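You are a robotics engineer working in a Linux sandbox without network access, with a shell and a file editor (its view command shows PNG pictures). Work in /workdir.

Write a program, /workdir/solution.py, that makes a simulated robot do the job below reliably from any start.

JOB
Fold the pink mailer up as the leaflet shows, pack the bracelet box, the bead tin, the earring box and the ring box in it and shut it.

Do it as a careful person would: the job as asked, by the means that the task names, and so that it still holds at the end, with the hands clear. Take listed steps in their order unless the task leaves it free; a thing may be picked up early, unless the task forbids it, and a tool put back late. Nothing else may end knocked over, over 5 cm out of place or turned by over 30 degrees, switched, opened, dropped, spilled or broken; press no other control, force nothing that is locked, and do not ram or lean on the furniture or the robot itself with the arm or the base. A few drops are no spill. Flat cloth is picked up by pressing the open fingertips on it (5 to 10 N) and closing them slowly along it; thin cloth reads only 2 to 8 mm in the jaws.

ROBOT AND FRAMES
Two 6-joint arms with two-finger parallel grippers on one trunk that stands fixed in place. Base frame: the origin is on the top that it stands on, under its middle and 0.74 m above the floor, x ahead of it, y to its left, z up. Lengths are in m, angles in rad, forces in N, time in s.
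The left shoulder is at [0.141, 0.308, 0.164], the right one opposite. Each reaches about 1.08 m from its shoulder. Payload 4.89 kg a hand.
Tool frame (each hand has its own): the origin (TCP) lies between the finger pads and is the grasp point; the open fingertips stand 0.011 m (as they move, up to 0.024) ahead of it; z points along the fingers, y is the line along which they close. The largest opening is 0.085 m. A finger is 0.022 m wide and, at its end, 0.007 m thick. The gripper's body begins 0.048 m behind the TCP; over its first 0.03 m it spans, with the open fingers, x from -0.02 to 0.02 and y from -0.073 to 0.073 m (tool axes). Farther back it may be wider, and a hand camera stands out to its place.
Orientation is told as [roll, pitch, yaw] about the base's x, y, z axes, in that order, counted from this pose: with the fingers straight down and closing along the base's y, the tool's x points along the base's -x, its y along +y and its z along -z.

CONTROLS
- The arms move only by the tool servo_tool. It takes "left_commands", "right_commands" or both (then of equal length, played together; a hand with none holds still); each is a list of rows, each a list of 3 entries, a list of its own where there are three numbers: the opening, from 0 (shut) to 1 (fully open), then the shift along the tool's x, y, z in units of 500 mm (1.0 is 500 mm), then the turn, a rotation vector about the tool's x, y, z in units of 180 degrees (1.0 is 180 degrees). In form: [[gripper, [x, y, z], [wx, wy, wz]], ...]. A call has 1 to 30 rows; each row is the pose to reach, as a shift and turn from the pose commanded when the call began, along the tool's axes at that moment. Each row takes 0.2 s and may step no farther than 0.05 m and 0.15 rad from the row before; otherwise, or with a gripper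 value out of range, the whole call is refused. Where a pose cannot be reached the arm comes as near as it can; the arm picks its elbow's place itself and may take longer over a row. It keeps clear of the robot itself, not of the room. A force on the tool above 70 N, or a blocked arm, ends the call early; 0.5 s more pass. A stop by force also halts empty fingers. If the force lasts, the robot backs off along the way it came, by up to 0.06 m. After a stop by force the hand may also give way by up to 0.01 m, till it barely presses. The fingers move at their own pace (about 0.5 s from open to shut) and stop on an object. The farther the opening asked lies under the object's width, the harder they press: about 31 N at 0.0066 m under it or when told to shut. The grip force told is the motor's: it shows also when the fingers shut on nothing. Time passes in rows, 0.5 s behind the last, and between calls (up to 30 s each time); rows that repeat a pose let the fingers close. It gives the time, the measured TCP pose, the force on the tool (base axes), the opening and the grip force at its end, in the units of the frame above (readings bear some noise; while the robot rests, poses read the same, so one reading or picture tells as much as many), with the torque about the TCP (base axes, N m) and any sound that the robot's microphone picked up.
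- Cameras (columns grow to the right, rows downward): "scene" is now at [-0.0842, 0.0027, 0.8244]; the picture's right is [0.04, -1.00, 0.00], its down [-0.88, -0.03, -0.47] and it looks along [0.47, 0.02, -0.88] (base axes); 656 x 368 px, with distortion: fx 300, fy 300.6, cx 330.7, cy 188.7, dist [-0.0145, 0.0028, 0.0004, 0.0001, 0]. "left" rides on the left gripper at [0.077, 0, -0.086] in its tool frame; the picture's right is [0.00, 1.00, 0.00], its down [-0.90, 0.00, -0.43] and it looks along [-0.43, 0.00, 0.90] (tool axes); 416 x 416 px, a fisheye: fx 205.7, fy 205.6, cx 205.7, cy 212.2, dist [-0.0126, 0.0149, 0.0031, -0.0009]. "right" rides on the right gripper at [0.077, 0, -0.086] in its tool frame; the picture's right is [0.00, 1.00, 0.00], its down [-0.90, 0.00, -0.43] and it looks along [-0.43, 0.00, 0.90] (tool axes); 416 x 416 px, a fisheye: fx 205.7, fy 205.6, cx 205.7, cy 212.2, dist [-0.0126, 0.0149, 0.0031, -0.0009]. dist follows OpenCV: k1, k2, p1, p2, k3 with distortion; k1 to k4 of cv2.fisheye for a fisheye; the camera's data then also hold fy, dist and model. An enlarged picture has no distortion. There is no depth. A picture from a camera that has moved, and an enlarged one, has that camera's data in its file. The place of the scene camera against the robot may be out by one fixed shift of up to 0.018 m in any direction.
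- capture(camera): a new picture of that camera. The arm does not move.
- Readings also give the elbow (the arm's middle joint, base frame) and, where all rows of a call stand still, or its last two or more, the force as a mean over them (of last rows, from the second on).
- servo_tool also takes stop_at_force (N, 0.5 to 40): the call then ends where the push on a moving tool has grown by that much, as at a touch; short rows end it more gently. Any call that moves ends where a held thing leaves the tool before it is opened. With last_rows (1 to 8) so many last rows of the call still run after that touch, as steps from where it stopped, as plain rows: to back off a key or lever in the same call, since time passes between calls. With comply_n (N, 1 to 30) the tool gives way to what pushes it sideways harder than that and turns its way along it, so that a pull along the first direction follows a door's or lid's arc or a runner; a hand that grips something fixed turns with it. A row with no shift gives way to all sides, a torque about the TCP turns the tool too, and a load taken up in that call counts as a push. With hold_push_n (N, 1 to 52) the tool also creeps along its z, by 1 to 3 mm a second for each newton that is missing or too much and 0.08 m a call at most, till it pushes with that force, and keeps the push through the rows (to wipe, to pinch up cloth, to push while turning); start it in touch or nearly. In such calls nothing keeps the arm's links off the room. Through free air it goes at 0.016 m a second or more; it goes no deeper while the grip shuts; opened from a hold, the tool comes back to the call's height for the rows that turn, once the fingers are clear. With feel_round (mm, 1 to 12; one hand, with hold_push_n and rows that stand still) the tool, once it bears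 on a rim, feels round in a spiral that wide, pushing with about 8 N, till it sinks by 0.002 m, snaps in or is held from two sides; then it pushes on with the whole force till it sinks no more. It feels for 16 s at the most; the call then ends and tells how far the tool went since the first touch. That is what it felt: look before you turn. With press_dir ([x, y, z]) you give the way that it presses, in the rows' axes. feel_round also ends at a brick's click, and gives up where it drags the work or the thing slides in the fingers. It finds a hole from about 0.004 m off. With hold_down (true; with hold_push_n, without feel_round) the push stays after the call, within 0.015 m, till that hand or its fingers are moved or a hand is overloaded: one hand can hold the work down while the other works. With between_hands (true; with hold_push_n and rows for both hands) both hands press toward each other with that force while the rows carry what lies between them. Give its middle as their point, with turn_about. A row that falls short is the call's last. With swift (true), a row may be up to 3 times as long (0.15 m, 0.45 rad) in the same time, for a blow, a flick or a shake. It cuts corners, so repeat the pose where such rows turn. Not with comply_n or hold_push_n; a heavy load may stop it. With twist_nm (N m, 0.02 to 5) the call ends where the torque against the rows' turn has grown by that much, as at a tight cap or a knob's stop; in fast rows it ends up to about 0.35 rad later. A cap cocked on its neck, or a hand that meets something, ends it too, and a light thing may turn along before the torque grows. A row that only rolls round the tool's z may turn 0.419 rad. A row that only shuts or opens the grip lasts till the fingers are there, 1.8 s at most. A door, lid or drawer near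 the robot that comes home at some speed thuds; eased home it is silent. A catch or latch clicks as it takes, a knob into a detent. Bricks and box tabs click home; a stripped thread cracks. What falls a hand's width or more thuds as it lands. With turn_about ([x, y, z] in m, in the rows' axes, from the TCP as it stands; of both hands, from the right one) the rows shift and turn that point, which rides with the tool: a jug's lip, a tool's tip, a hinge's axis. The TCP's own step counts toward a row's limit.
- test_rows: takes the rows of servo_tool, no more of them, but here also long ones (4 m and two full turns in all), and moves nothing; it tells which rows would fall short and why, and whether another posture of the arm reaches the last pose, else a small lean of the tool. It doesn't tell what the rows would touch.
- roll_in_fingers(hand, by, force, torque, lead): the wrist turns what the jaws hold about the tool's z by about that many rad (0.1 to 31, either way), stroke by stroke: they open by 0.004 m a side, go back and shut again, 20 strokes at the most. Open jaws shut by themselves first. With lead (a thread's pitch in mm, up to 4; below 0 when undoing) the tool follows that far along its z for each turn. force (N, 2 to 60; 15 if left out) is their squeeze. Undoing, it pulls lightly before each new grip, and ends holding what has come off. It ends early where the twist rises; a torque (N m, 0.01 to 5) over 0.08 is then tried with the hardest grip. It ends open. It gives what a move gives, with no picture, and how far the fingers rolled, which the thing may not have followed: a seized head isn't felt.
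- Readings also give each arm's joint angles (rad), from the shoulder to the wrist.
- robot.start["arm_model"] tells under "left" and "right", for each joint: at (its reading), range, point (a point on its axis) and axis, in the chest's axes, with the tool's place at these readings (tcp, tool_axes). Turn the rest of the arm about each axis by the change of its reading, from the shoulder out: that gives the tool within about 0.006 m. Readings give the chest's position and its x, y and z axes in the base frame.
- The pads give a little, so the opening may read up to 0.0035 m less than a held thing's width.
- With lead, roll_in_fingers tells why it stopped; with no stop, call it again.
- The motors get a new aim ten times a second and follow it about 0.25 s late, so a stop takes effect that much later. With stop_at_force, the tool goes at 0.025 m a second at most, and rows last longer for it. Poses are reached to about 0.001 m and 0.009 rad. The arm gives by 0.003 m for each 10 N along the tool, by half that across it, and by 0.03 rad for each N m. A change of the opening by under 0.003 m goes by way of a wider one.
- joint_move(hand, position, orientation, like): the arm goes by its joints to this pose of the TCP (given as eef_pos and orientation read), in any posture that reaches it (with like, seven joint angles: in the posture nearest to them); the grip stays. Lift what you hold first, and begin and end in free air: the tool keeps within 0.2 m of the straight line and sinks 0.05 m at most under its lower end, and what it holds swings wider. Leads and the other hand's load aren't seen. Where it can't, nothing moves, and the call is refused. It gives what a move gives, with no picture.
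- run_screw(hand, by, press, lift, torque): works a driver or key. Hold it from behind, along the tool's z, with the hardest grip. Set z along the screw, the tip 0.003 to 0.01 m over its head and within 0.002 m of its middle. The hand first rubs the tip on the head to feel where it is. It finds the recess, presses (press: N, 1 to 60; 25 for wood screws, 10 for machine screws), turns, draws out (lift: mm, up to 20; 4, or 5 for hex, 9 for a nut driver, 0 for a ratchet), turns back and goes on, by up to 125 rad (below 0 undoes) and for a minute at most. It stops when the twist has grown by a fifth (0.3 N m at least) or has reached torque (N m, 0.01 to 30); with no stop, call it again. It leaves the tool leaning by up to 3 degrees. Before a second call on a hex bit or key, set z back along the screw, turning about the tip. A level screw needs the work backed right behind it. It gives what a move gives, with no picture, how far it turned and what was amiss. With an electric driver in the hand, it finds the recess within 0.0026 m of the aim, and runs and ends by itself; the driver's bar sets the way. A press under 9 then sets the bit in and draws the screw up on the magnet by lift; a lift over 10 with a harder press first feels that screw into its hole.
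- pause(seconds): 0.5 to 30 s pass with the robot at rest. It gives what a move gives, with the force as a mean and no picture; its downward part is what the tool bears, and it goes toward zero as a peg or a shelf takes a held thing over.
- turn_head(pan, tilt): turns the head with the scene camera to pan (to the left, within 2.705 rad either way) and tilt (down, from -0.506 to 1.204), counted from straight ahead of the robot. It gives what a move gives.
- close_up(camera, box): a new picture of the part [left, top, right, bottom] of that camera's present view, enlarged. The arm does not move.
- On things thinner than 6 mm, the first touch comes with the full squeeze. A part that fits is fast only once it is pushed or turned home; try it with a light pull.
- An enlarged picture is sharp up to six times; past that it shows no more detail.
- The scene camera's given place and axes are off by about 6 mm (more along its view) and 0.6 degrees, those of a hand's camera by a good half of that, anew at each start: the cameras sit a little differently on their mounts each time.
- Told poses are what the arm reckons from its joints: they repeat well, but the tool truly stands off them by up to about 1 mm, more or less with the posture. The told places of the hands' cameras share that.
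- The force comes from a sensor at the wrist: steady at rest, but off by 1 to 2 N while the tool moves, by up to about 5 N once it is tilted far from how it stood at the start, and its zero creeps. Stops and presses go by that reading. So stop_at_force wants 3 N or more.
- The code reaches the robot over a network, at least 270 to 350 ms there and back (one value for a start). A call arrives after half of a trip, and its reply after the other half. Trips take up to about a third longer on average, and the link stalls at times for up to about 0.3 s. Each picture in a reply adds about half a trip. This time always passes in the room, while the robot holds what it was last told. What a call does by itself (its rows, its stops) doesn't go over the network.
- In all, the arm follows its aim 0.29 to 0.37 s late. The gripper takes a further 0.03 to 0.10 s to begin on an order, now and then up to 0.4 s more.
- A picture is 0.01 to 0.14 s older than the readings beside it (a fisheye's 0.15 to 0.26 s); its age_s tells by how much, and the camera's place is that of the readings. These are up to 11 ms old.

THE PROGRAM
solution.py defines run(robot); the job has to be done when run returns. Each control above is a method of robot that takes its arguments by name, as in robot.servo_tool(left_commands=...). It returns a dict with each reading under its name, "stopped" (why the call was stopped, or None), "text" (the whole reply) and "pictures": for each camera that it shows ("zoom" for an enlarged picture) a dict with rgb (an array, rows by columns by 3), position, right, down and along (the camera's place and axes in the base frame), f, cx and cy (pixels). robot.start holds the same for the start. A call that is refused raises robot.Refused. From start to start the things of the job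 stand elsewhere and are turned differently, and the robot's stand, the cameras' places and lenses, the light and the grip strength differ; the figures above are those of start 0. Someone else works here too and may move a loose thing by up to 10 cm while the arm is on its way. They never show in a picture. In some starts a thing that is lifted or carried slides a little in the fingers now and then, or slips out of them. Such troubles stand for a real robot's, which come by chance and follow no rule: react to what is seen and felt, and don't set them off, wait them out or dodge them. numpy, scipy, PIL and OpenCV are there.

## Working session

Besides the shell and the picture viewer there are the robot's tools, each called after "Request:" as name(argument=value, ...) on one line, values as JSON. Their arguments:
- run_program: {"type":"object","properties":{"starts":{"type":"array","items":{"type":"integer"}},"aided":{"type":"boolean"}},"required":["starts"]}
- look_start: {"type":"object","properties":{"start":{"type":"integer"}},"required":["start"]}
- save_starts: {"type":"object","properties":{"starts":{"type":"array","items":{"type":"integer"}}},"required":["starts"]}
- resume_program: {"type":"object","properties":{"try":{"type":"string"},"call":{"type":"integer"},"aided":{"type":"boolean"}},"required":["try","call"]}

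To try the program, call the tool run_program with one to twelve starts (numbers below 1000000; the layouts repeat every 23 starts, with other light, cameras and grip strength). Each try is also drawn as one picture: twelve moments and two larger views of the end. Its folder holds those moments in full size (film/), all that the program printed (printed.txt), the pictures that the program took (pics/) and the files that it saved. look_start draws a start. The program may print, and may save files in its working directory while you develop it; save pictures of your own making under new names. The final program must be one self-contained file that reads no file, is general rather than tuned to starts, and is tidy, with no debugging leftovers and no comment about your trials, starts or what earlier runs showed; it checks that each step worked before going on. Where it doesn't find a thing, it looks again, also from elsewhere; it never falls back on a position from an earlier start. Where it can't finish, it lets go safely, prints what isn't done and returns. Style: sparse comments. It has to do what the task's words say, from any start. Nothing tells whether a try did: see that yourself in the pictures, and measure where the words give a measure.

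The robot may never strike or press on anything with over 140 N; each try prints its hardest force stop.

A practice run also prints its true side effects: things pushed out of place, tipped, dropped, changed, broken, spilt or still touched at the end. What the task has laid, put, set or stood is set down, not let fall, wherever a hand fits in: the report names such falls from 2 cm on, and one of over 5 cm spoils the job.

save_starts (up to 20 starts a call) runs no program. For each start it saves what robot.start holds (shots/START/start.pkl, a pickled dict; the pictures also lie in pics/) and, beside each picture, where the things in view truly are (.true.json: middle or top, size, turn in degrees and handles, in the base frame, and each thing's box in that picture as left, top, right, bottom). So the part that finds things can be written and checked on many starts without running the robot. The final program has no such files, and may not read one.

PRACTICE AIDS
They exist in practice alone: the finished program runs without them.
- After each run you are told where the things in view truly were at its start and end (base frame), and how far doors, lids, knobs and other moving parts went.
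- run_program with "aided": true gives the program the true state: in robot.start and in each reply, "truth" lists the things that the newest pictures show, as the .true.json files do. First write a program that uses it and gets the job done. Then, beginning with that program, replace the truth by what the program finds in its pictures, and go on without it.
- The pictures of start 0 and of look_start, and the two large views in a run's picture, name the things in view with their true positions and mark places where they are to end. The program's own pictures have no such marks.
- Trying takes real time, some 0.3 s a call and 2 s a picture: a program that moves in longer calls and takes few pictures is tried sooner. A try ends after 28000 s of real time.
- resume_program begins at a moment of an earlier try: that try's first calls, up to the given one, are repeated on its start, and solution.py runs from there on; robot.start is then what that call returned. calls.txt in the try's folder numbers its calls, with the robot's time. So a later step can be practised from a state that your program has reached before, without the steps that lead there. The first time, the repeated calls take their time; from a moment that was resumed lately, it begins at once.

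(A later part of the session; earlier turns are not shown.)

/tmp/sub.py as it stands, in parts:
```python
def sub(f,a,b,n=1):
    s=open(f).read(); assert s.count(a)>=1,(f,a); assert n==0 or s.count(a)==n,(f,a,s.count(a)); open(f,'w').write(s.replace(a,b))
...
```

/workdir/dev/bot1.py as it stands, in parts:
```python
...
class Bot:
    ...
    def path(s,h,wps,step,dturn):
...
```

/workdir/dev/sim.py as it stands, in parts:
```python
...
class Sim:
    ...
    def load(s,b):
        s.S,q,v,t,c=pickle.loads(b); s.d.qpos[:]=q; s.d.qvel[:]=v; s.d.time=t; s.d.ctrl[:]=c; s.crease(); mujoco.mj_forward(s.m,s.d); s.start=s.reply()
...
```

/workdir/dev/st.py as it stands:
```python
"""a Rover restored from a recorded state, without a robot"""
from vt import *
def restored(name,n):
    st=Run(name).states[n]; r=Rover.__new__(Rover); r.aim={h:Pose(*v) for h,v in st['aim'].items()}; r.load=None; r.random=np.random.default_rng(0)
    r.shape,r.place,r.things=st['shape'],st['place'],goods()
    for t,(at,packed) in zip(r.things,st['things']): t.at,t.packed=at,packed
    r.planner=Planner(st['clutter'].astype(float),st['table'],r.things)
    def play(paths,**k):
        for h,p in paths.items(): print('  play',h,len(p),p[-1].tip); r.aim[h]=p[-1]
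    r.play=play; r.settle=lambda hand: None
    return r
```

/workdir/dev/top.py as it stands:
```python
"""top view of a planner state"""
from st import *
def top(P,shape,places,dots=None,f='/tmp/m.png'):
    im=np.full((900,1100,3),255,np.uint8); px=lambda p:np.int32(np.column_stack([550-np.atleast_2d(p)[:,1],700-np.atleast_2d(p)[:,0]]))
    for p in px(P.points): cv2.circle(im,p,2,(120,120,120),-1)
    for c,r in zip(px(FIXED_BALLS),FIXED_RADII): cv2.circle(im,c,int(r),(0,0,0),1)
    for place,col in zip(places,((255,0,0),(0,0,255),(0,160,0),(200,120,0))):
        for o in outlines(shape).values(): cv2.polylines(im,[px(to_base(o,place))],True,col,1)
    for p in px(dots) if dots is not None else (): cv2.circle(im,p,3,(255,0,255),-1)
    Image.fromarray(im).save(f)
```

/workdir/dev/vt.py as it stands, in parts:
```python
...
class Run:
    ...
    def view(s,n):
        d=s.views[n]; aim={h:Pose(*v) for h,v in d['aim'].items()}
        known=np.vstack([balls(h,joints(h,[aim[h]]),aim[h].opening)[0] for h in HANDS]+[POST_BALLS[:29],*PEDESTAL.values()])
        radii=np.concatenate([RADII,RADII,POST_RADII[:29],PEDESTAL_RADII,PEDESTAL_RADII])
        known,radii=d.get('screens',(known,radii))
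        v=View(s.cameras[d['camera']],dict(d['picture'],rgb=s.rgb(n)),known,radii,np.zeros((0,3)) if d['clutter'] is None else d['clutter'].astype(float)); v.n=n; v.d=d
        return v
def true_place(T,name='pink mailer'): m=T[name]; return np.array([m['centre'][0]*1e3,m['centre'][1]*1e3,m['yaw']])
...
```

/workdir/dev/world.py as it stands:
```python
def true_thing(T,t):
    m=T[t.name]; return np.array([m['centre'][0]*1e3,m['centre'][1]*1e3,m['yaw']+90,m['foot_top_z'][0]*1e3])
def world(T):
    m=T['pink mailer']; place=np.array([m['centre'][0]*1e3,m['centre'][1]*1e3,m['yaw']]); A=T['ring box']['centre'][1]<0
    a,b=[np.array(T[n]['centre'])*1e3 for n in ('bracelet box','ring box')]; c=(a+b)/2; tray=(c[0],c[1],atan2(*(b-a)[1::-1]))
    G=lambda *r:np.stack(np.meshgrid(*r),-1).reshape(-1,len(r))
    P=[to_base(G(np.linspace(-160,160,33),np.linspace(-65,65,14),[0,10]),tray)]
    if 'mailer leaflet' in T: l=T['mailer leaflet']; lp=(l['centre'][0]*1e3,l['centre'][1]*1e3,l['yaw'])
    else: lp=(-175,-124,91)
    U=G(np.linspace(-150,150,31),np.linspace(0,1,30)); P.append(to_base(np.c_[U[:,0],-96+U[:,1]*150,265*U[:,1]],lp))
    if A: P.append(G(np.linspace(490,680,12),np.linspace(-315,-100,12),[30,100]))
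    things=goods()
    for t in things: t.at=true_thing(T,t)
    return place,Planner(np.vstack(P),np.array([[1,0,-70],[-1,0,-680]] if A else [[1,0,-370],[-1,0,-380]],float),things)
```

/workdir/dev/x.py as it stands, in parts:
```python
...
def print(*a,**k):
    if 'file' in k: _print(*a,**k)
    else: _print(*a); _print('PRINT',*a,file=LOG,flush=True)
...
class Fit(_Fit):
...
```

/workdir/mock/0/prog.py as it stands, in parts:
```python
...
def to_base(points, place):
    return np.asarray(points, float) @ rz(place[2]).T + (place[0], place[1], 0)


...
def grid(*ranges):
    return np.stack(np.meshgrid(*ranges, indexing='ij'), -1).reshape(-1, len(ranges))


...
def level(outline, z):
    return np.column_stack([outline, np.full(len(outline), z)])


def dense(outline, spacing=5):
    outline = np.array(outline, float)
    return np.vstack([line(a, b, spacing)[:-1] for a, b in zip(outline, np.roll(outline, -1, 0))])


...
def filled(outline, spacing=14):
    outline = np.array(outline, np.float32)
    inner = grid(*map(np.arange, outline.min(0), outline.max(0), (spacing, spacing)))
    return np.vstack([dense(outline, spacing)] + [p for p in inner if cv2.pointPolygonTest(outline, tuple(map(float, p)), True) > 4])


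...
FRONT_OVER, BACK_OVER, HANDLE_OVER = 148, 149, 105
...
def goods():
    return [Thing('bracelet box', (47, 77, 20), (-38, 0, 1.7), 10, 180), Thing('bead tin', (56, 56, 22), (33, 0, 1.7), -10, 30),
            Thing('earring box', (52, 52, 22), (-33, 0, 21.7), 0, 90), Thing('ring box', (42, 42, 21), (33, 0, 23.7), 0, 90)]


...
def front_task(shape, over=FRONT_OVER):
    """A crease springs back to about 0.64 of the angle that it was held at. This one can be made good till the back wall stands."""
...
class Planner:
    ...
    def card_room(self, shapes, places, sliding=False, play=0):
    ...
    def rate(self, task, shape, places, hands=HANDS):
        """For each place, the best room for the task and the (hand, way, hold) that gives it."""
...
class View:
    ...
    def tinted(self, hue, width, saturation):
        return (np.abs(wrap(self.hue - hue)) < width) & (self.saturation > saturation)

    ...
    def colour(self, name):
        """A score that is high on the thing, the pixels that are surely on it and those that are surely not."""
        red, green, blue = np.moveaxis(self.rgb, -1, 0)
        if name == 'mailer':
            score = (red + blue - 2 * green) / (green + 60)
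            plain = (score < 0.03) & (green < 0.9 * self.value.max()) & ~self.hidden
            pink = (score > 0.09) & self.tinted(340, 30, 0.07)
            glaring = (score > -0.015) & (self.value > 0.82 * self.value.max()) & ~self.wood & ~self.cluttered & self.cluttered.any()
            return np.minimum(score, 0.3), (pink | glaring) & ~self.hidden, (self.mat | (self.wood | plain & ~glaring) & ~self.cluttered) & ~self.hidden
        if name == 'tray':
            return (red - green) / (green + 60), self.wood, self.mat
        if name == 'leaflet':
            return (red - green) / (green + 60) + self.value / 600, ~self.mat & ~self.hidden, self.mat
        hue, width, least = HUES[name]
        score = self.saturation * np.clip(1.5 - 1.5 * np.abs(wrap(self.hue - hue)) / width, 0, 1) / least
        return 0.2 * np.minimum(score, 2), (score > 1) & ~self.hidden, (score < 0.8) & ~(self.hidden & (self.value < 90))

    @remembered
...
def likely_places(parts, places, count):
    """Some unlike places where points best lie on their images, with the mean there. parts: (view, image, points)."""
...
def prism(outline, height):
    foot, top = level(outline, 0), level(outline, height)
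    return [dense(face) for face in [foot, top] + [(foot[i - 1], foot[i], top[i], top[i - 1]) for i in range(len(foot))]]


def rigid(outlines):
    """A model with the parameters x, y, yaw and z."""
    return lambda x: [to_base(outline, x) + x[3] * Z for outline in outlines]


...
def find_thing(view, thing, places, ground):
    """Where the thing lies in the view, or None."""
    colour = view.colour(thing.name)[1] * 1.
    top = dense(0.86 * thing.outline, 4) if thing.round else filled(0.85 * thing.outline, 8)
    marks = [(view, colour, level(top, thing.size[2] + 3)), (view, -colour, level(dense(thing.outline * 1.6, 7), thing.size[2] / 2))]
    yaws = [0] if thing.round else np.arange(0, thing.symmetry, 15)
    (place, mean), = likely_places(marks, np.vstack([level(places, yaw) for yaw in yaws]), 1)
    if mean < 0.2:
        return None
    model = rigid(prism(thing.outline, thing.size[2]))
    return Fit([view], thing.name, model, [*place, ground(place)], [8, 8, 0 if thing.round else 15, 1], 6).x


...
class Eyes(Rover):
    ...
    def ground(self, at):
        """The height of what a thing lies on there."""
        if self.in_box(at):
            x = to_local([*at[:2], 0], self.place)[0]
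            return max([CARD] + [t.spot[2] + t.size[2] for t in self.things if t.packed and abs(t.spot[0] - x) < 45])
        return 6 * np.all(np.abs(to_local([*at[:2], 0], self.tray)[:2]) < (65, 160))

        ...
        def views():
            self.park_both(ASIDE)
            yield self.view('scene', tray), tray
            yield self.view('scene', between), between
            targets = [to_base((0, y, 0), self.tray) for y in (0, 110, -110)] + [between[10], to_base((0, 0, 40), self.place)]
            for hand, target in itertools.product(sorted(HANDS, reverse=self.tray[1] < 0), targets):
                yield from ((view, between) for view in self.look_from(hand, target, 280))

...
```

```bash
cd /workdir; cat > /tmp/o3.py <<'E'
import sys; sys.path.insert(0,'/workdir/dev')
from top import *
import why as W
r=restored('042_start34',31); P=r.planner
steps=np.arange(-81,82,9); places=np.array([(*to_base((-by,0,0),r.place)[:2],r.place[2]) for by in steps])
print(steps)
print('lying',P.card_room([{}],places,True).round())
for over in (FRONT_OVER,HANDLE_OVER):
    t=front_task({},over); print(over,'card',P.card_room([{}]+t.shapes,places).round()); print('rate',P.rate(t,{},places)[0].round())
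top(P,{'front':90},[r.place])
E
cd dev; ./py /tmp/o3.py 2>&1 | tail -12
```

```text
[-81 -72 -63 -54 -45 -36 -27 -18  -9   0   9  18  27  36  45  54  63  72  81]
lying [-5. -4. -5. -4. -4. -4. -5. -5. -5. -6. -6. -3. -5. -4. -3. -1. -1. -2.  2.]
148 card [-154. -133. -133. -134. -117.  -94.  -69.  -44.  -17.  -17.  -42.  -68.  -95. -122. -149. -175. -201. -222. -216.]
rate [-20. -20. -20. -20. -20. -20. -20. -20. -17. -17. -20. -20. -20. -20. -20. -20. -20. -20. -20.]
105 card [-154. -133. -133. -134. -117.  -94.  -69.  -44.  -17.  -15.  -42.  -69.  -96. -123. -150. -176. -203. -227. -219.]
rate [-20. -20. -20. -20. -20. -20. -20. -20. -17. -15. -20. -20. -20. -20. -20. -20. -20. -20. -20.]
```

View /tmp/m.png

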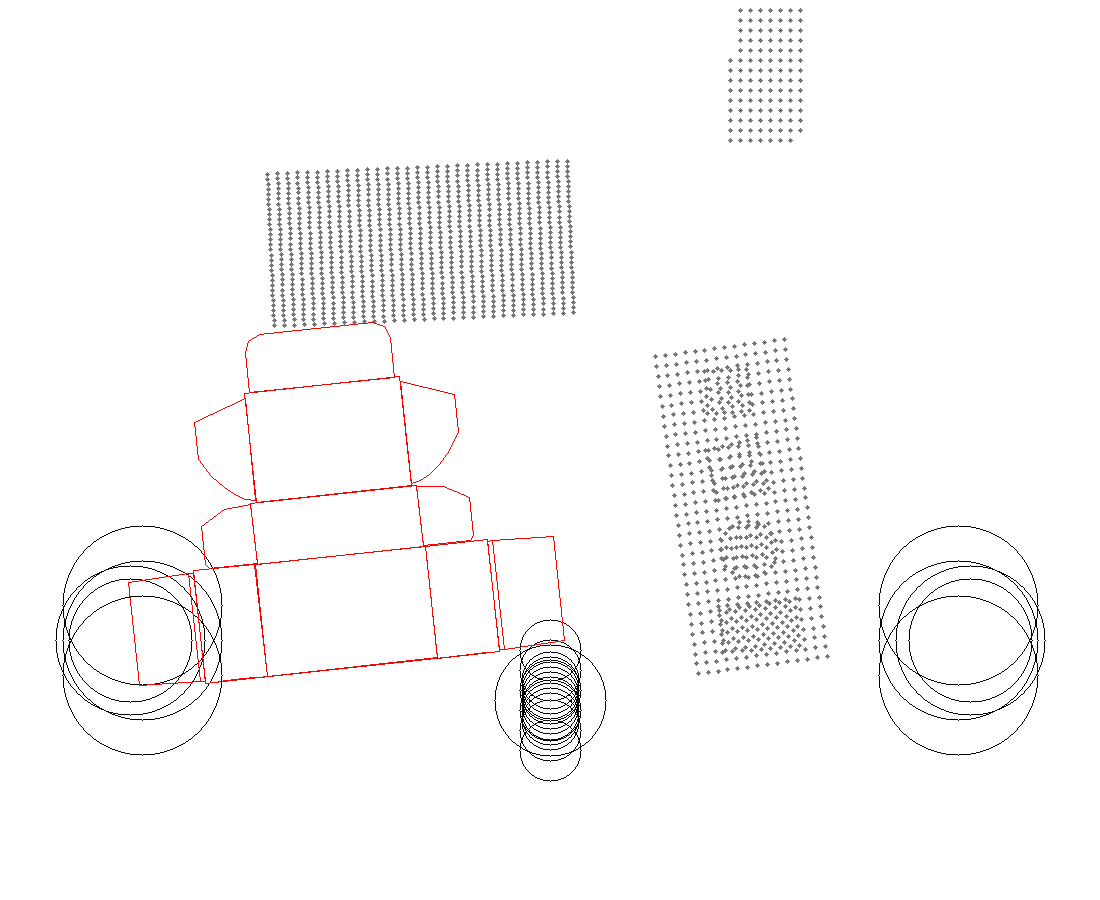

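```bash
cd /workdir; grep -n "CARRY\|PRINT\|TRUTH moved purple\|missed the\|spot" runs/042_start36/log.txt | cut -c1-160 | tail -22; dev/py - <<'E'
import sys; sys.path.insert(0,'/workdir/dev')
from top import *
R=Run('042_start36'); n=max(R.states); r=restored('042_start36',n)
top(r.planner,r.shape,[r.place],f='/tmp/t.png')
import cv2
a=cv2.imread('/tmp/t.png')[:600]; b=cv2.imread(sorted(__import__('glob').glob('/workdir/runs/042_start36/film/*'))[-1]); b=cv2.resize(b,(960,600))
cv2.imwrite('/tmp/m.png',np.hstack([a[:,150:],b]))
print({k:(v.get('centre'),v.get('size')) for k,v in R.states[n]['T'].items() if not k.startswith('pink mailer ')})
E
```

```text
17:  spot scene 22 bracelet box [ 331.5 -282.1   -4.1    6. ] error [ 1.5 -0.1  0.9 -0. ]
18:  spot scene 22 bead tin [ 255.9 -278.2    0.     5.9] error [ 2.9 -0.2  0.  -0.1]
19:  spot scene 22 earring box [ 174.6 -273.8    0.8    5.9] error [ 1.6  0.2 -0.2 -0.1]
20:  spot scene 22 ring box [  95.2 -270.4   -6.6    5.9] error [ 2.2 -0.4  0.4 -0.1]
79:CARRY 90 t206/747/17 right 2 9 [ 44.7 187.7 263.9] -> [204.7 147.7 283.9] gaps post/pedestal [11.6  5.2]
115:CARRY 131 t306/1062/25 right 4 17 [205.9 146.8 283.7] -> [185.9 166.8 123.7] gaps post/pedestal [82.1 14. ]
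151:CARRY 174 t410/1433/32 right 9 3 [186.  166.5 122.9] -> [226.  146.5 112.9] gaps post/pedestal [113.1  88.7]
184:CARRY 209 t470/1687/38 left 2 14 [226.6 146.7 112.6] -> [366.6 -93.3 132.6] gaps post/pedestal [120.1 129.4]
301:  spot left 340 bracelet box [ 331.4 -281.6   -3.9    6.1] error [1.4 0.4 1.1 0.1]
309:PRINT Trying again: the bracelet box slipped from the fingers
313:  spot scene 354 bracelet box [ 332.9 -282.1   -3.9    6. ] error [ 1.9 -1.1  0.1 -0. ]
316:  spot right 357 bracelet box [ 332.4 -280.9   -3.7    6. ] error [1.4 0.1 0.3 0. ]
337:  spot left 375 bead tin [ 253.7 -278.1    0.     5.5] error [ 0.7 -0.1  0.  -0.5]
358:  spot left 393 earring box [ 173.8 -276.1    1.     5.7] error [ 0.8 -2.1 -0.  -0.3]
376:CARRY 406 t882/2980/61 right 2 6 [378.1 -82.3 133.9] -> [ 458.1 -142.3  133.9] gaps post/pedestal [228.2 284.7]
385:    TRUTH moved purple beaded t-shirt [ 584. -201.   34.] -> [ 608. -210.   33.] None None
393:  spot left 421 ring box [  93.7 -271.4   -6.6    5.9] error [ 0.7 -1.4  0.4 -0.1]
399:PRINT Trying again: the left hand missed the ring box
404:  spot scene 432 ring box [ 194.5 -258.5   -7.5    5.9] error [ 2.5 -0.5  0.5 -0.1]
408:  spot left 436 ring box [ 193.6 -258.1   -7.5    5.9] error [ 1.6 -0.1  0.5 -0.1]
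442:PRINT The mailer is folded, packed and shut.
{'pink mailer': ([0.461, -0.145, 0.002], [0.171, 0.112, 0.002]), 'bracelet box': ([0.491, -0.176, 0.013], [0.077, 0.047, 0.02]), 'bead tin': ([0.44, -0.123, 0.014], [0.056, 0.056, 0.022]), 'earring box': ([0.485, -0.17, 0.034], [0.052, 0.052, 0.022]), 'ring box': ([0.439, -0.12, 0.035], [0.042, 0.042, 0.021]), 'mailer leaflet': ([0.482, 0.15, 0.133], [0.3, 0.193, 0.265]), 'purple beaded t-shirt': ([0.608, -0.21, 0.033], None), 'order tray': ([0.208, -0.276, 0.006], [0.13, 0.32, 0.012]), 'teal beaded t-shirt': ([0.576, 0.501, 0.034], None)}
```

View /tmp/m.png

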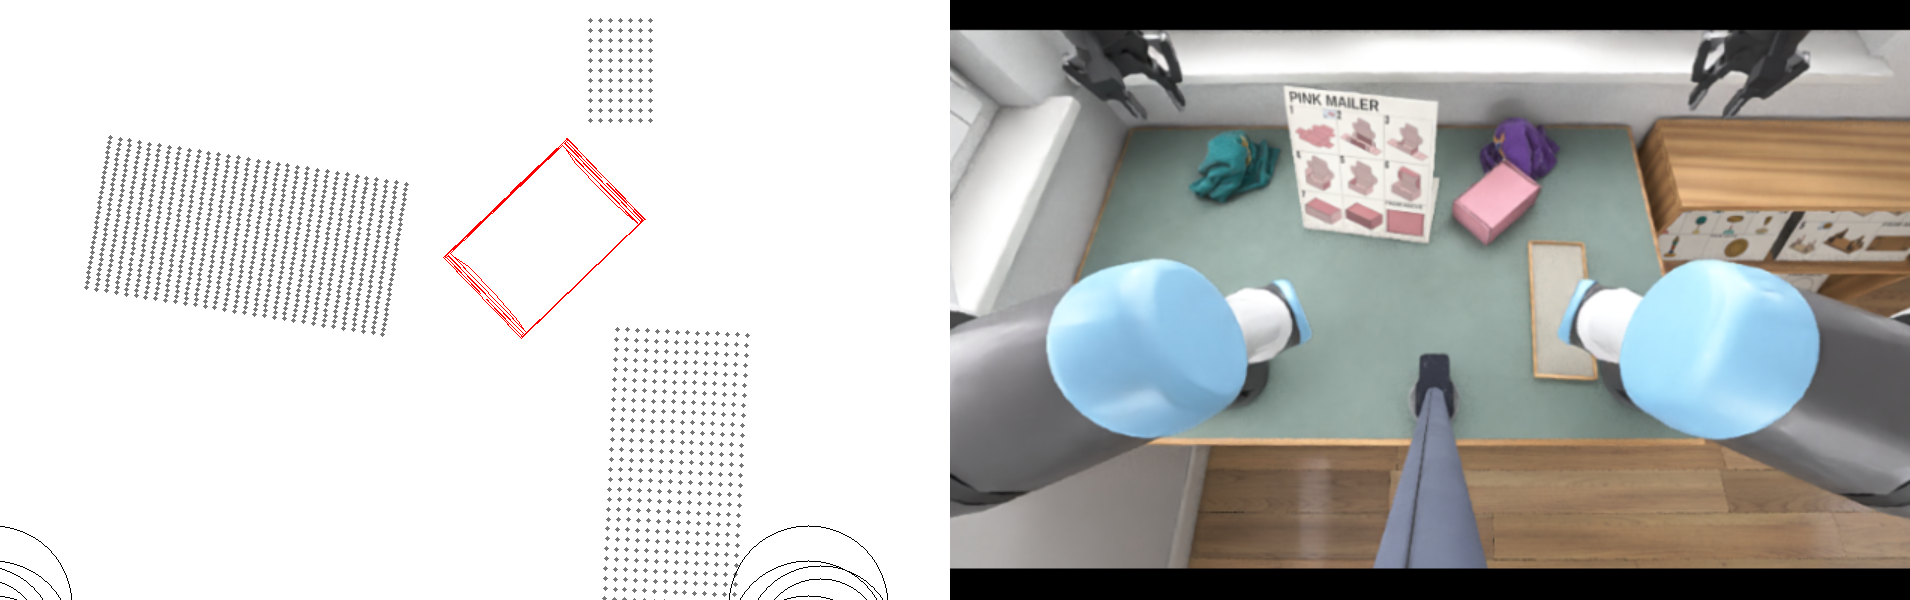

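```bash
cd /workdir; cat dev/vt.py | head -50; cat dev/v10.py | head -30; cat /tmp/sub.py
```

```text
"""vision test helpers on the records of real runs"""
import sys,json,time,glob,pickle,os; import numpy as np
exec(''.join(open(f).read() for f in sorted(glob.glob('/workdir/src/[a-g]_*.py'))))
exec(open('/workdir/dev/world.py').read())
from cam import montage
from PIL import Image
np.set_printoptions(precision=1,suppress=True,linewidth=200)
def short(n): return n[0] if isinstance(n,str) else 'rl'[n[1]<0]+''.join(w[0] for w in n[0].split())
def shown(shape): return ' '.join('%s=%.0f'%(short(n),v) for n,v in shape.items())
class Run:
    def __init__(s,name):
        s.dir='/workdir/runs/'+name if 'mock' not in name else '/workdir/'+name; s.views={}; s.fits=[]; s.states={}; s.name=name
        f=open(s.dir+'/records.pkl','rb')
        try:
            while 1:
                k,d=pickle.load(f)
                if k=='view': s.views[d['n']]=d
                elif k=='fit': s.fits.append(d)
                else: s.states[d['n']]=d
        except (EOFError,pickle.UnpicklingError): pass
        s.cameras={c:Camera(c,3*[14]+3*[.8] if c=='scene' else 3*[4]+3*[.5]) for c in ('left','right','scene')}
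        last=s.views[max(s.views)]
        for c in s.cameras: s.cameras[c].mount=last['mounts'][c]; s.cameras[c].gain=last.get('gains',{}).get(c)
        pics=sorted((f for f in glob.glob(s.dir+'/pics/*.png') if not os.path.basename(f).startswith('000')),key=lambda f:int(os.path.basename(f).split('_')[0]))
        s.files=dict(zip(s.views,pics[-len(s.views):] if len(pics)>len(s.views)+1 else pics))
    def rgb(s,n): return np.array(Image.open(s.files[n]).convert('RGB'))
    def view(s,n):
        d=s.views[n]; aim={h:Pose(*v) for h,v in d['aim'].items()}
        known=np.vstack([balls(h,joints(h,[aim[h]]),aim[h].opening)[0] for h in HANDS]+[POST_BALLS[:29],*PEDESTAL.values()])
        radii=np.concatenate([RADII,RADII,POST_RADII[:29],PEDESTAL_RADII,PEDESTAL_RADII])
        known,radii=d.get('screens',(known,radii))
        v=View(s.cameras[d['camera']],dict(d['picture'],rgb=s.rgb(n)),known,radii,np.zeros((0,3)) if d['clutter'] is None else d['clutter'].astype(float)); v.n=n; v.d=d
        return v
def true_place(T,name='pink mailer'): m=T[name]; return np.array([m['centre'][0]*1e3,m['centre'][1]*1e3,m['yaw']])
def zero(): return {c:np.zeros(6) for c in ('scene','left','right')}
def draw(v,name,outl=None,mount=None,k=1):
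    im=v.picture['rgb'].copy(); _,i,o=v.colour(name)
    im[v.hidden]=im[v.hidden]*0.6; im=cv2.resize(im,None,fx=k,fy=k,interpolation=cv2.INTER_LINEAR)
    for o in outl or (): cv2.polylines(im,[np.int32(16*((v.project(o,mount)+.5)*k-.5))],True,(0,0,255),1,cv2.LINE_AA,4)
    e=np.int_((v.edges(name)[0]+.5)*k); im[e[:,1],e[:,0]]=(255,255,0)
    return im
S38=[0,1,2,3,4,5,12,15,16,19,20,21]
"""map tests on recorded first scene views"""
from vt import *
for name in sys.argv[1:]:
    R=Run(name); out=name
    for n,d in R.views.items():
        if d['by']!='survey' or d['zoom']: continue
        v=R.view(n); T=R.views[max(R.views)]['truth']; T={**T,**d['truth']}; table=find_table(v)
        mailer=mailer_model([*true_place(d['truth']),*[d['angles'].get(c,0) for c in CREASES]])
        a=find_tray(v,table,None); b=find_leaflet(v,table,mailer,None)
        for got,key,sym in ((a,'order tray',180),(b,'mailer leaflet',360)):
            if key in T: e=np.full(3,999.) if got is None else got-true_place(T,key); e[2]=wrap(e[2],sym); out+=' %s%s'%(key[-4:],e.round())
        break
    print(out,flush=True)
def sub(f,a,b,n=1):
    s=open(f).read(); assert s.count(a)>=1,(f,a); assert n==0 or s.count(a)==n,(f,a,s.count(a)); open(f,'w').write(s.replace(a,b))
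A,B,C,D,E,F,G,H=['/workdir/src/'+n+'.py' for n in ('a_geometry','b_mailer','c_motion','d_steps','e_plan','f_vision','g_eyes','h_job')]
```

```bash
cd /workdir; cat > dev/v11.py <<'E'
"""true and false detections of the things in recorded views"""
from vt import *
def probe(view,thing,places,z):
    colour=view.colour(thing.name)[1]*1.
    top=dense(0.86*thing.outline,4) if thing.round else filled(0.85*thing.outline,8)
    marks=[(view,colour,level(top,thing.size[2]+3)),(view,-colour,level(dense(thing.outline*1.6,7),thing.size[2]/2))]
    yaws=[0] if thing.round else np.arange(0,thing.symmetry,15)
    (place,mean),=likely_places(marks,np.vstack([level(places,yaw) for yaw in yaws]),1)
    if mean<0.12: return None
    f=Fit([view],thing.name,rigid(prism(thing.outline,thing.size[2])),[*place,z],[8,8,0 if thing.round else 15,1],6)
    return mean,f.met[0]/(2*(thing.size[0]+thing.size[1])*(0.785 if thing.round else 1)),f.missed[0],f.x
rows=[]
for name in sys.argv[1:]:
    R=Run(name); rng=np.random.default_rng(0)
    others=[n for n,d in R.views.items() if d['by'] in('locate','confirm') and d['clutter'] is not None]
    for n,d in R.views.items():
        neg=n in others[::12]
        if d['by'] not in('pack','views','look_from') and not neg or d['clutter'] is None: continue
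        v=R.view(n)
        for t in goods():
            if t.name not in d['truth']: continue
            c=np.array(d['truth'][t.name]['centre'])*1e3
            if t.name in d['seen'] and c[2]<20 and np.linalg.norm(c[:2]-d['place'][:2])>100 and d['by'] in('pack','views') and np.linalg.norm(c-v.origin)<(260 if d['camera']!='scene' else 2000):
                r=probe(v,t,grid(np.arange(-40,40,5),np.arange(-40,40,5))+c[:2],6)
                rows.append((1,name,n,d['camera'],t.name,*(r[:3] if r else (0,0,0)),np.linalg.norm(r[3][:2]-c[:2]) if r else 99))
            if neg:
                P=grid(np.arange(-260,260,5),np.arange(-260,260,5))+d['place'][:2]; P=P[np.linalg.norm(P-c[:2],axis=1)>75]
                r=probe(v,t,P,0)
                if r: rows.append((0,name,n,d['camera'],t.name,*r[:3],np.linalg.norm(r[3][:2]-true_place(d['truth'],'mailer leaflet')[:2])))
pickle.dump(rows,open('/tmp/v11_%s.pkl'%sys.argv[1],'wb'))
E
cd dev; (./py v11.py 042_start{55,29,36,38,43,44} 041_start{25,27,28} & ./py v11.py 042_start{53,63,70,72,79,34} 041_start{37,45,81} ; wait) 2>&1 | tail; ./py - <<'E'
import pickle,glob,numpy as np
rows=sum((pickle.load(open(f,'rb')) for f in glob.glob('/tmp/v11_*.pkl')),[])
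for t in ('bracelet box','bead tin','earring box','ring box'):
    for cam in (1,0):
        P=np.array([r[5:] for r in rows if r[0]==1 and r[4]==t and (r[3]=='scene')==cam and r[8]<8])
        print(t,'scene' if cam else 'hand',len(P),'of',len([r for r in rows if r[0]==1 and r[4]==t and (r[3]=='scene')==cam]),'mean',np.percentile(P[:,0],[0,10,50]).round(2),'met',np.percentile(P[:,1],[0,10,50]).round(2),'missed',np.percentile(P[:,2],[50,90,100]).round())
    N=sorted([r for r in rows if r[0]==0 and r[4]==t],key=lambda r:-r[5]); print('  false',len(N),len([r for r in N if r[5]>0.2]))
    for r in N[:14]: print('    ',r[1][4:],r[2],r[3],np.round(r[5:],2))
E
```

```text
python3.13: can't open file '/workdir/v11.py': [Errno 2] No such file or directory
python3.13: can't open file '/workdir/v11.py': [Errno 2] No such file or directoryTraceback (most recent call last):
  File "<stdin>", line 6, in <module>
IndexError: too many indices for array: array is 1-dimensional, but 2 were indexed
```

```bash
cd /workdir; cat > dev/v11s.py <<'E'
import pickle,glob,numpy as np
rows=sum((pickle.load(open(f,'rb')) for f in glob.glob('/tmp/v11_*.pkl')),[])
for t in ('bracelet box','bead tin','earring box','ring box'):
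    for cam in (1,0):
        P=np.array([r[5:] for r in rows if r[0]==1 and r[4]==t and (r[3]=='scene')==cam and r[8]<8])
        print(t,'scene' if cam else 'hand',len(P),'of',len([r for r in rows if r[0]==1 and r[4]==t and (r[3]=='scene')==cam]),'mean',np.percentile(P[:,0],[0,10,50]).round(2),'met',np.percentile(P[:,1],[0,10,50]).round(2),'missed',np.percentile(P[:,2],[50,90,100]).round())
    N=sorted([r for r in rows if r[0]==0 and r[4]==t],key=lambda r:-r[5]); print('  false',len(N),len([r for r in N if r[5]>0.2]))
    for r in N[:14]: print('    ',r[1][4:],r[2],r[3],np.round(r[5:],2))
E
time (dev/py dev/v11.py 042_start{55,29,36,38,43,44} 041_start{25,27,28} & dev/py dev/v11.py 042_start{53,63,70,72,79,34} 041_start{37,45,81} ; wait) 2>&1 | tail; dev/py dev/v11s.py
```

```text
                                            ~^^^^^^
KeyError: 'mailer leaflet'
Traceback (most recent call last):
  File "/workdir/dev/v11.py", line 29, in <module>
    if r: rows.append((0,name,n,d['camera'],t.name,*r[:3],np.linalg.norm(r[3][:2]-true_place(d['truth'],'mailer leaflet')[:2])))
                                                                                  ~~~~~~~~~~^^^^^^^^^^^^^^^^^^^^^^^^^^^^^
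  File "/workdir/dev/vt.py", line 34, in true_place
    def true_place(T,name='pink mailer'): m=T[name]; return np.array([m['centre'][0]*1e3,m['centre'][1]*1e3,m['yaw']])
                                            ~^^^^^^
KeyError: 'mailer leaflet'
real	1m10.185s
user	2m8.357s
sys	0m0.565s
Traceback (most recent call last):
  File "/workdir/dev/v11s.py", line 6, in <module>
    print(t,'scene' if cam else 'hand',len(P),'of',len([r for r in rows if r[0]==1 and r[4]==t and (r[3]=='scene')==cam]),'mean',np.percentile(P[:,0],[0,10,50]).round(2),'met',np.percentile(P[:,1],[0,10,50]).round(2),'missed',np.percentile(P[:,2],[50,90,100]).round())
                                                                                                                                               ~^^^^^
IndexError: too many indices for array: array is 1-dimensional, but 2 were indexed
```

```bash
cd /workdir; sed -i "s/np.linalg.norm(r\[3\]\[:2\]-true_place(d\['truth'\],'mailer leaflet')\[:2\])/np.linalg.norm(r[3][:2]-d['place'][:2])/; s/r=probe(v,t,P,0)/P=P[~v.at(v.discs(to_base(BOARD,LF),np.full(len(BOARD),11)),v.project(level(P,20)))]; r=probe(v,t,P,0)/; s/R=Run(name); rng/R=Run(name); LF=R.states[min(R.states)]['leaflet']; rng/" dev/v11.py; time (dev/py dev/v11.py 042_start{55,29,36,38,43,44} 041_start{25,27,28} & dev/py dev/v11.py 042_start{53,63,70,72,79,34} 041_start{37,45,81} ; wait) 2>&1 | tail; dev/py dev/v11s.py
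```

```text
bracelet box scene 21 of 21 mean [0.47 0.49 0.5 ] met [1.02 1.08 1.11] missed [ 27.  84. 242.]
bracelet box hand 17 of 17 mean [0.49 0.49 0.5 ] met [0.92 0.94 1.  ] missed [ 26.  72. 130.]
  false 4 2
     start79 363 right [3.3000e-01 2.0000e-02 2.2850e+01 1.1128e+02]
     start81 149 left [2.3000e-01 0.0000e+00 3.7843e+02 1.6996e+02]
     start79 129 left [1.7000e-01 6.0000e-02 4.7240e+01 1.2222e+02]
     start44 352 left [1.4000e-01 9.0000e-02 3.0046e+02 1.7027e+02]
bead tin scene 22 of 22 mean [0.27 0.3  0.35] met [1.08 1.17 1.27] missed [348. 390. 425.]
bead tin hand 33 of 33 mean [0.26 0.28 0.31] met [0.82 0.92 1.12] missed [336. 411. 481.]
  false 5 0
     start81 149 left [1.4000e-01 8.0000e-02 3.4204e+02 1.6934e+02]
     start81 24 left [1.4000e-01 0.0000e+00 8.2820e+01 2.5318e+02]
     start53 377 right [1.3000e-01 1.4000e-01 2.7800e+02 2.1582e+02]
     start36 349 left [1.2000e-01 1.8000e-01 2.2589e+02 3.0508e+02]
     start45 24 left [1.2000e-01 1.0000e-01 2.0495e+02 2.5790e+02]
earring box scene 23 of 23 mean [0.44 0.46 0.47] met [0.9  0.99 1.08] missed [133. 164. 193.]
earring box hand 36 of 36 mean [0.39 0.42 0.45] met [0.66 0.84 0.98] missed [131. 150. 173.]
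  false 8 5
     start63 135 scene [2.9000e-01 2.0000e-01 1.8881e+02 2.7458e+02]
     start63 416 scene [2.9000e-01 3.5000e-01 4.2696e+02 2.0242e+02]
     start53 136 scene [2.9000e-01 1.0000e-02 1.5670e+01 2.6142e+02]
     start27 224 left [2.000e-01 2.400e-01 9.555e+01 2.649e+02]
     start55 311 right [2.0000e-01 8.0000e-02 1.7971e+02 2.6759e+02]
     start81 149 left [1.7000e-01 1.0000e-01 2.0332e+02 2.1923e+02]
     start72 354 right [1.5000e-01 1.0000e-01 9.3100e+01 2.2036e+02]
     start44 205 right [1.3000e-01 3.1000e-01 6.8970e+01 3.2111e+02]
ring box scene 22 of 24 mean [0.38 0.43 0.45] met [0.85 1.09 1.15] missed [125. 139. 177.]
ring box hand 39 of 39 mean [0.36 0.39 0.45] met [0.56 0.82 1.03] missed [107. 142. 184.]
  false 120 114
     start29 132 scene [  0.44   0.35  16.67 112.83]
     start72 275 left [4.2000e-01 9.0000e-02 7.8120e+01 1.0833e+02]
     start43 311 right [ 0.42  0.58 53.56 63.72]
     start29 254 left [ 0.42  0.6  74.78 61.62]
     start53 207 left [  0.41   0.   200.89  42.83]
     start36 209 right [ 0.41  0.16 40.46 84.72]
     start28 267 right [ 0.41  0.18 29.82 79.88]
     start27 130 left [ 0.41  0.12 76.23 46.18]
     start45 179 scene [  0.41   0.35  43.76 111.92]
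     start27 172 left [  0.4    0.45 223.15 109.7 ]
     start63 211 left [ 0.4   0.56 51.76 62.51]
     start72 219 right [ 0.4   0.18 95.19 89.59]
     start79 412 scene [ 0.4   0.41 19.3  66.57]
     start38 215 right [ 0.4   0.41 47.42 70.68]
real	1m35.448s
user	2m57.742s
sys	0m0.548s
```

```bash
cd /workdir; sed -i "s/    return mean,f.met/    px=view.project(to_base(level(top,z+thing.size[2]),f.x)); HS.append([np.median(wrap(view.at(view.hue,px))),np.median(view.at(view.saturation,px)),np.median(view.at(view.value,px))]); return mean,f.met/; s/^rows=\[\]/rows=[]; HS=[]/; s/if r else 99))/if r else 99,*HS[-1]))/; s/d\['place'\]\[:2\])))$/d['place'][:2]),*HS[-1]))/; s/for t in goods():/for t in goods()[3:]:/" dev/v11.py; time (dev/py dev/v11.py 042_start{55,29,36,38,43,44} 041_start{25,27,28} & dev/py dev/v11.py 042_start{53,63,70,72,79,34} 041_start{37,45,81} ; wait) 2>&1 | tail; dev/py - <<'E'
import pickle,glob,numpy as np
np.set_printoptions(precision=2,suppress=True,linewidth=200)
rows=sum((pickle.load(open(f,'rb')) for f in glob.glob('/tmp/v11_*.pkl')),[])
P=np.array([r[5:] for r in rows if r[0]==1 and r[8]<8]); N=np.array([r[5:] for r in rows if r[0]==0 and r[5]>.2])
print(np.percentile(P,[0,5,25,50,75,100],axis=0)); print(np.percentile(N,[0,25,50,75,95,100],axis=0))
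print(N[N[:,1]>0.45]); print(P[np.argsort(P[:,5])[:8]])
E
```

```text
Traceback (most recent call last):
  File "/workdir/dev/v11.py", line 25, in <module>
    rows.append((1,name,n,d['camera'],t.name,*(r[:3] if r else (0,0,0)),np.linalg.norm(r[3][:2]-c[:2]) if r else 99,*HS[-1]))
                                                                                                                     ~~^^^^
IndexError: list index out of range
real	0m21.827s
user	0m22.666s
sys	0m0.256s
Traceback (most recent call last):
  File "<stdin>", line 4, in <module>
ValueError: setting an array element with a sequence. The requested array has an inhomogeneous shape after 1 dimensions. The detected shape was (139,) + inhomogeneous part.
```

```bash
cd /workdir; sed -i "s/HS=\[\]/HS=[[0,0,0]]/" dev/v11.py; time (dev/py dev/v11.py 042_start{55,29,36,38,43,44} 041_start{25,27,28} & dev/py dev/v11.py 042_start{53,63,70,72,79,34} 041_start{37,45,81} ; wait) 2>&1 | tail; cat > /tmp/o4.py <<'E'
import pickle,glob,numpy as np
np.set_printoptions(precision=2,suppress=True,linewidth=200)
rows=sum((pickle.load(open(f,'rb')) for f in glob.glob('/tmp/v11_*.pkl')),[])
P=np.array([r[5:] for r in rows if r[0]==1 and r[8]<8]); N=np.array([r[5:] for r in rows if r[0]==0 and r[5]>.2])
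print(np.percentile(P,[0,5,25,50,75,100],axis=0)); print(np.percentile(N,[0,25,50,75,95,100],axis=0))
print(N[N[:,1]>0.45]); print(P[np.argsort(P[:,5])[:8]])
E
dev/py /tmp/o4.py
```

```text
[[  0.36   0.56  57.75   0.27  -3.86   0.32 138.26]
 [  0.39   0.82  84.49   0.4   -3.29   0.45 160.66]
 [  0.43   1.02  99.35   0.86  -2.83   0.52 177.51]
 [  0.45   1.07 116.94   1.35  -2.38   0.56 187.35]
 [  0.45   1.17 131.26   1.99  -2.01   0.59 202.39]
 [  0.48   1.51 183.81   4.14   0.     0.64 223.39]]
[[  0.23   0.     0.    10.73 -13.07   0.24  81.82]
 [  0.31   0.05  19.61  57.33 -10.56   0.31 132.86]
 [  0.35   0.16  57.09  83.16  -9.61   0.33 154.81]
 [  0.38   0.34 102.87 109.42  -9.     0.36 174.15]
 [  0.41   0.59 190.18 172.06  -6.51   0.4  203.72]
 [  0.44   0.76 391.16 273.37   0.4    0.43 253.72]]
[[  0.34   0.58  68.15  72.18 -10.15   0.31 153.4 ]
 [  0.4    0.56  51.76  62.51  -9.99   0.36 129.59]
 [  0.38   0.5  159.41 164.39 -12.06   0.37 126.68]
 [  0.37   0.5  120.08  93.02  -9.78   0.37 124.9 ]
 [  0.34   0.47 186.53  79.39  -7.45   0.42 121.7 ]
 [  0.39   0.61  82.7   93.62  -7.27   0.39 111.74]
 [  0.37   0.62 181.05  78.86  -7.73   0.43 164.94]
 [  0.42   0.6   74.78  61.62  -9.99   0.35 152.93]
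 [  0.4    0.74  80.76 115.05  -8.74   0.36 199.45]
 [  0.42   0.58  53.56  63.72  -9.34   0.41 136.55]
 [  0.31   0.63  82.56  53.26 -10.53   0.4  118.64]
 [  0.4    0.45 223.15 109.7   -9.35   0.39 127.48]
 [  0.4    0.76  92.25 111.36 -10.88   0.33 190.84]]
[[  0.36   0.68 147.58   1.39   0.     0.32 171.47]
 [  0.43   1.17  96.64   0.86  -3.24   0.39 195.12]
 [  0.43   1.51 135.41   1.96  -0.84   0.42 175.35]
 [  0.43   1.07 104.67   0.96  -0.16   0.45 181.8 ]
 [  0.45   1.11 104.12   2.88  -2.33   0.47 185.22]
 [  0.43   1.09 102.48   1.73  -1.88   0.47 184.06]
 [  0.43   1.51 149.26   2.14  -2.41   0.47 197.07]
 [  0.45   1.01  89.24   0.72  -2.32   0.48 187.35]]
real	0m27.815s
user	0m49.891s
sys	0m0.278s
```

```bash
cd /tmp; cat > /tmp/e1.py <<'E'
from sub import *
sub(F,"""0, 1) / least
        return 0.2""","""0, 1) / least
        score[self.tinted(340, 14, 0) & (self.saturation < 0.45)] = 0
        return 0.2""")
sub(F,"""    return Fit([view], thing.name, model, [*place, ground(place)], [8, 8, 0 if thing.round else 15, 1], 6).x""",
"""    fit = Fit([view], thing.name, model, [*place, ground(place)], [8, 8, 0 if thing.round else 15, 1], 6)
    return fit.x if fit.met.sum() > 0.8 * sum(thing.size[:2]) else None""")
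E
/workdir/dev/py /tmp/e1.py 2>&1 || (cd /tmp; PYTHONPATH=/tmp /workdir/dev/py /tmp/e1.py); cd /workdir;  (dev/py dev/v11.py 042_start{55,29,36,38,43,44} 041_start{25,27,28} & dev/py dev/v11.py 042_start{53,63,70,72,79,34} 041_start{37,45,81} ; wait) 2>&1 | tail; dev/py /tmp/o4.py
```

```text
[[  0.36   0.56  57.75   0.27  -3.86   0.32 138.26]
 [  0.39   0.82  84.49   0.4   -3.29   0.45 160.66]
 [  0.43   1.02  99.35   0.86  -2.83   0.52 177.51]
 [  0.45   1.07 116.94   1.35  -2.38   0.56 187.35]
 [  0.45   1.17 131.78   1.99  -2.01   0.59 202.39]
 [  0.48   1.51 183.81   4.14   0.     0.64 223.39]]
[[  0.2    0.09  90.59  39.18 -12.6    0.29  72.76]
 [  0.25   0.19 162.79  57.14  -8.02   0.32  95.23]
 [  0.31   0.32 219.22  68.2   -7.15   0.38 120.77]
 [  0.34   0.41 304.02  82.68  -5.05   0.45 200.05]
 [  0.39   0.56 397.15 115.57  -2.77   0.48 237.54]
 [  0.4    0.83 478.54 192.25   0.4    0.48 252.18]]
[[  0.38   0.54 108.53  53.99  -4.45   0.31 246.68]
 [  0.36   0.56 166.49  74.52  -8.12   0.42  90.36]
 [  0.32   0.83 292.35 104.61  -5.05   0.37 173.92]
 [  0.31   0.55 404.42  66.37  -4.79   0.38 124.93]]
[[  0.36   0.68 147.58   1.39   0.     0.32 171.47]
 [  0.43   1.17  96.64   0.86  -3.24   0.39 195.12]
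 [  0.43   1.51 135.41   1.96  -0.84   0.42 175.35]
 [  0.43   1.07 104.67   0.96  -0.16   0.45 181.8 ]
 [  0.45   1.11 104.12   2.88  -2.33   0.47 185.22]
 [  0.43   1.09 102.48   1.73  -1.88   0.47 184.06]
 [  0.43   1.51 149.26   2.14  -2.41   0.47 197.07]
 [  0.45   1.01  89.24   0.72  -2.32   0.48 187.35]]
```

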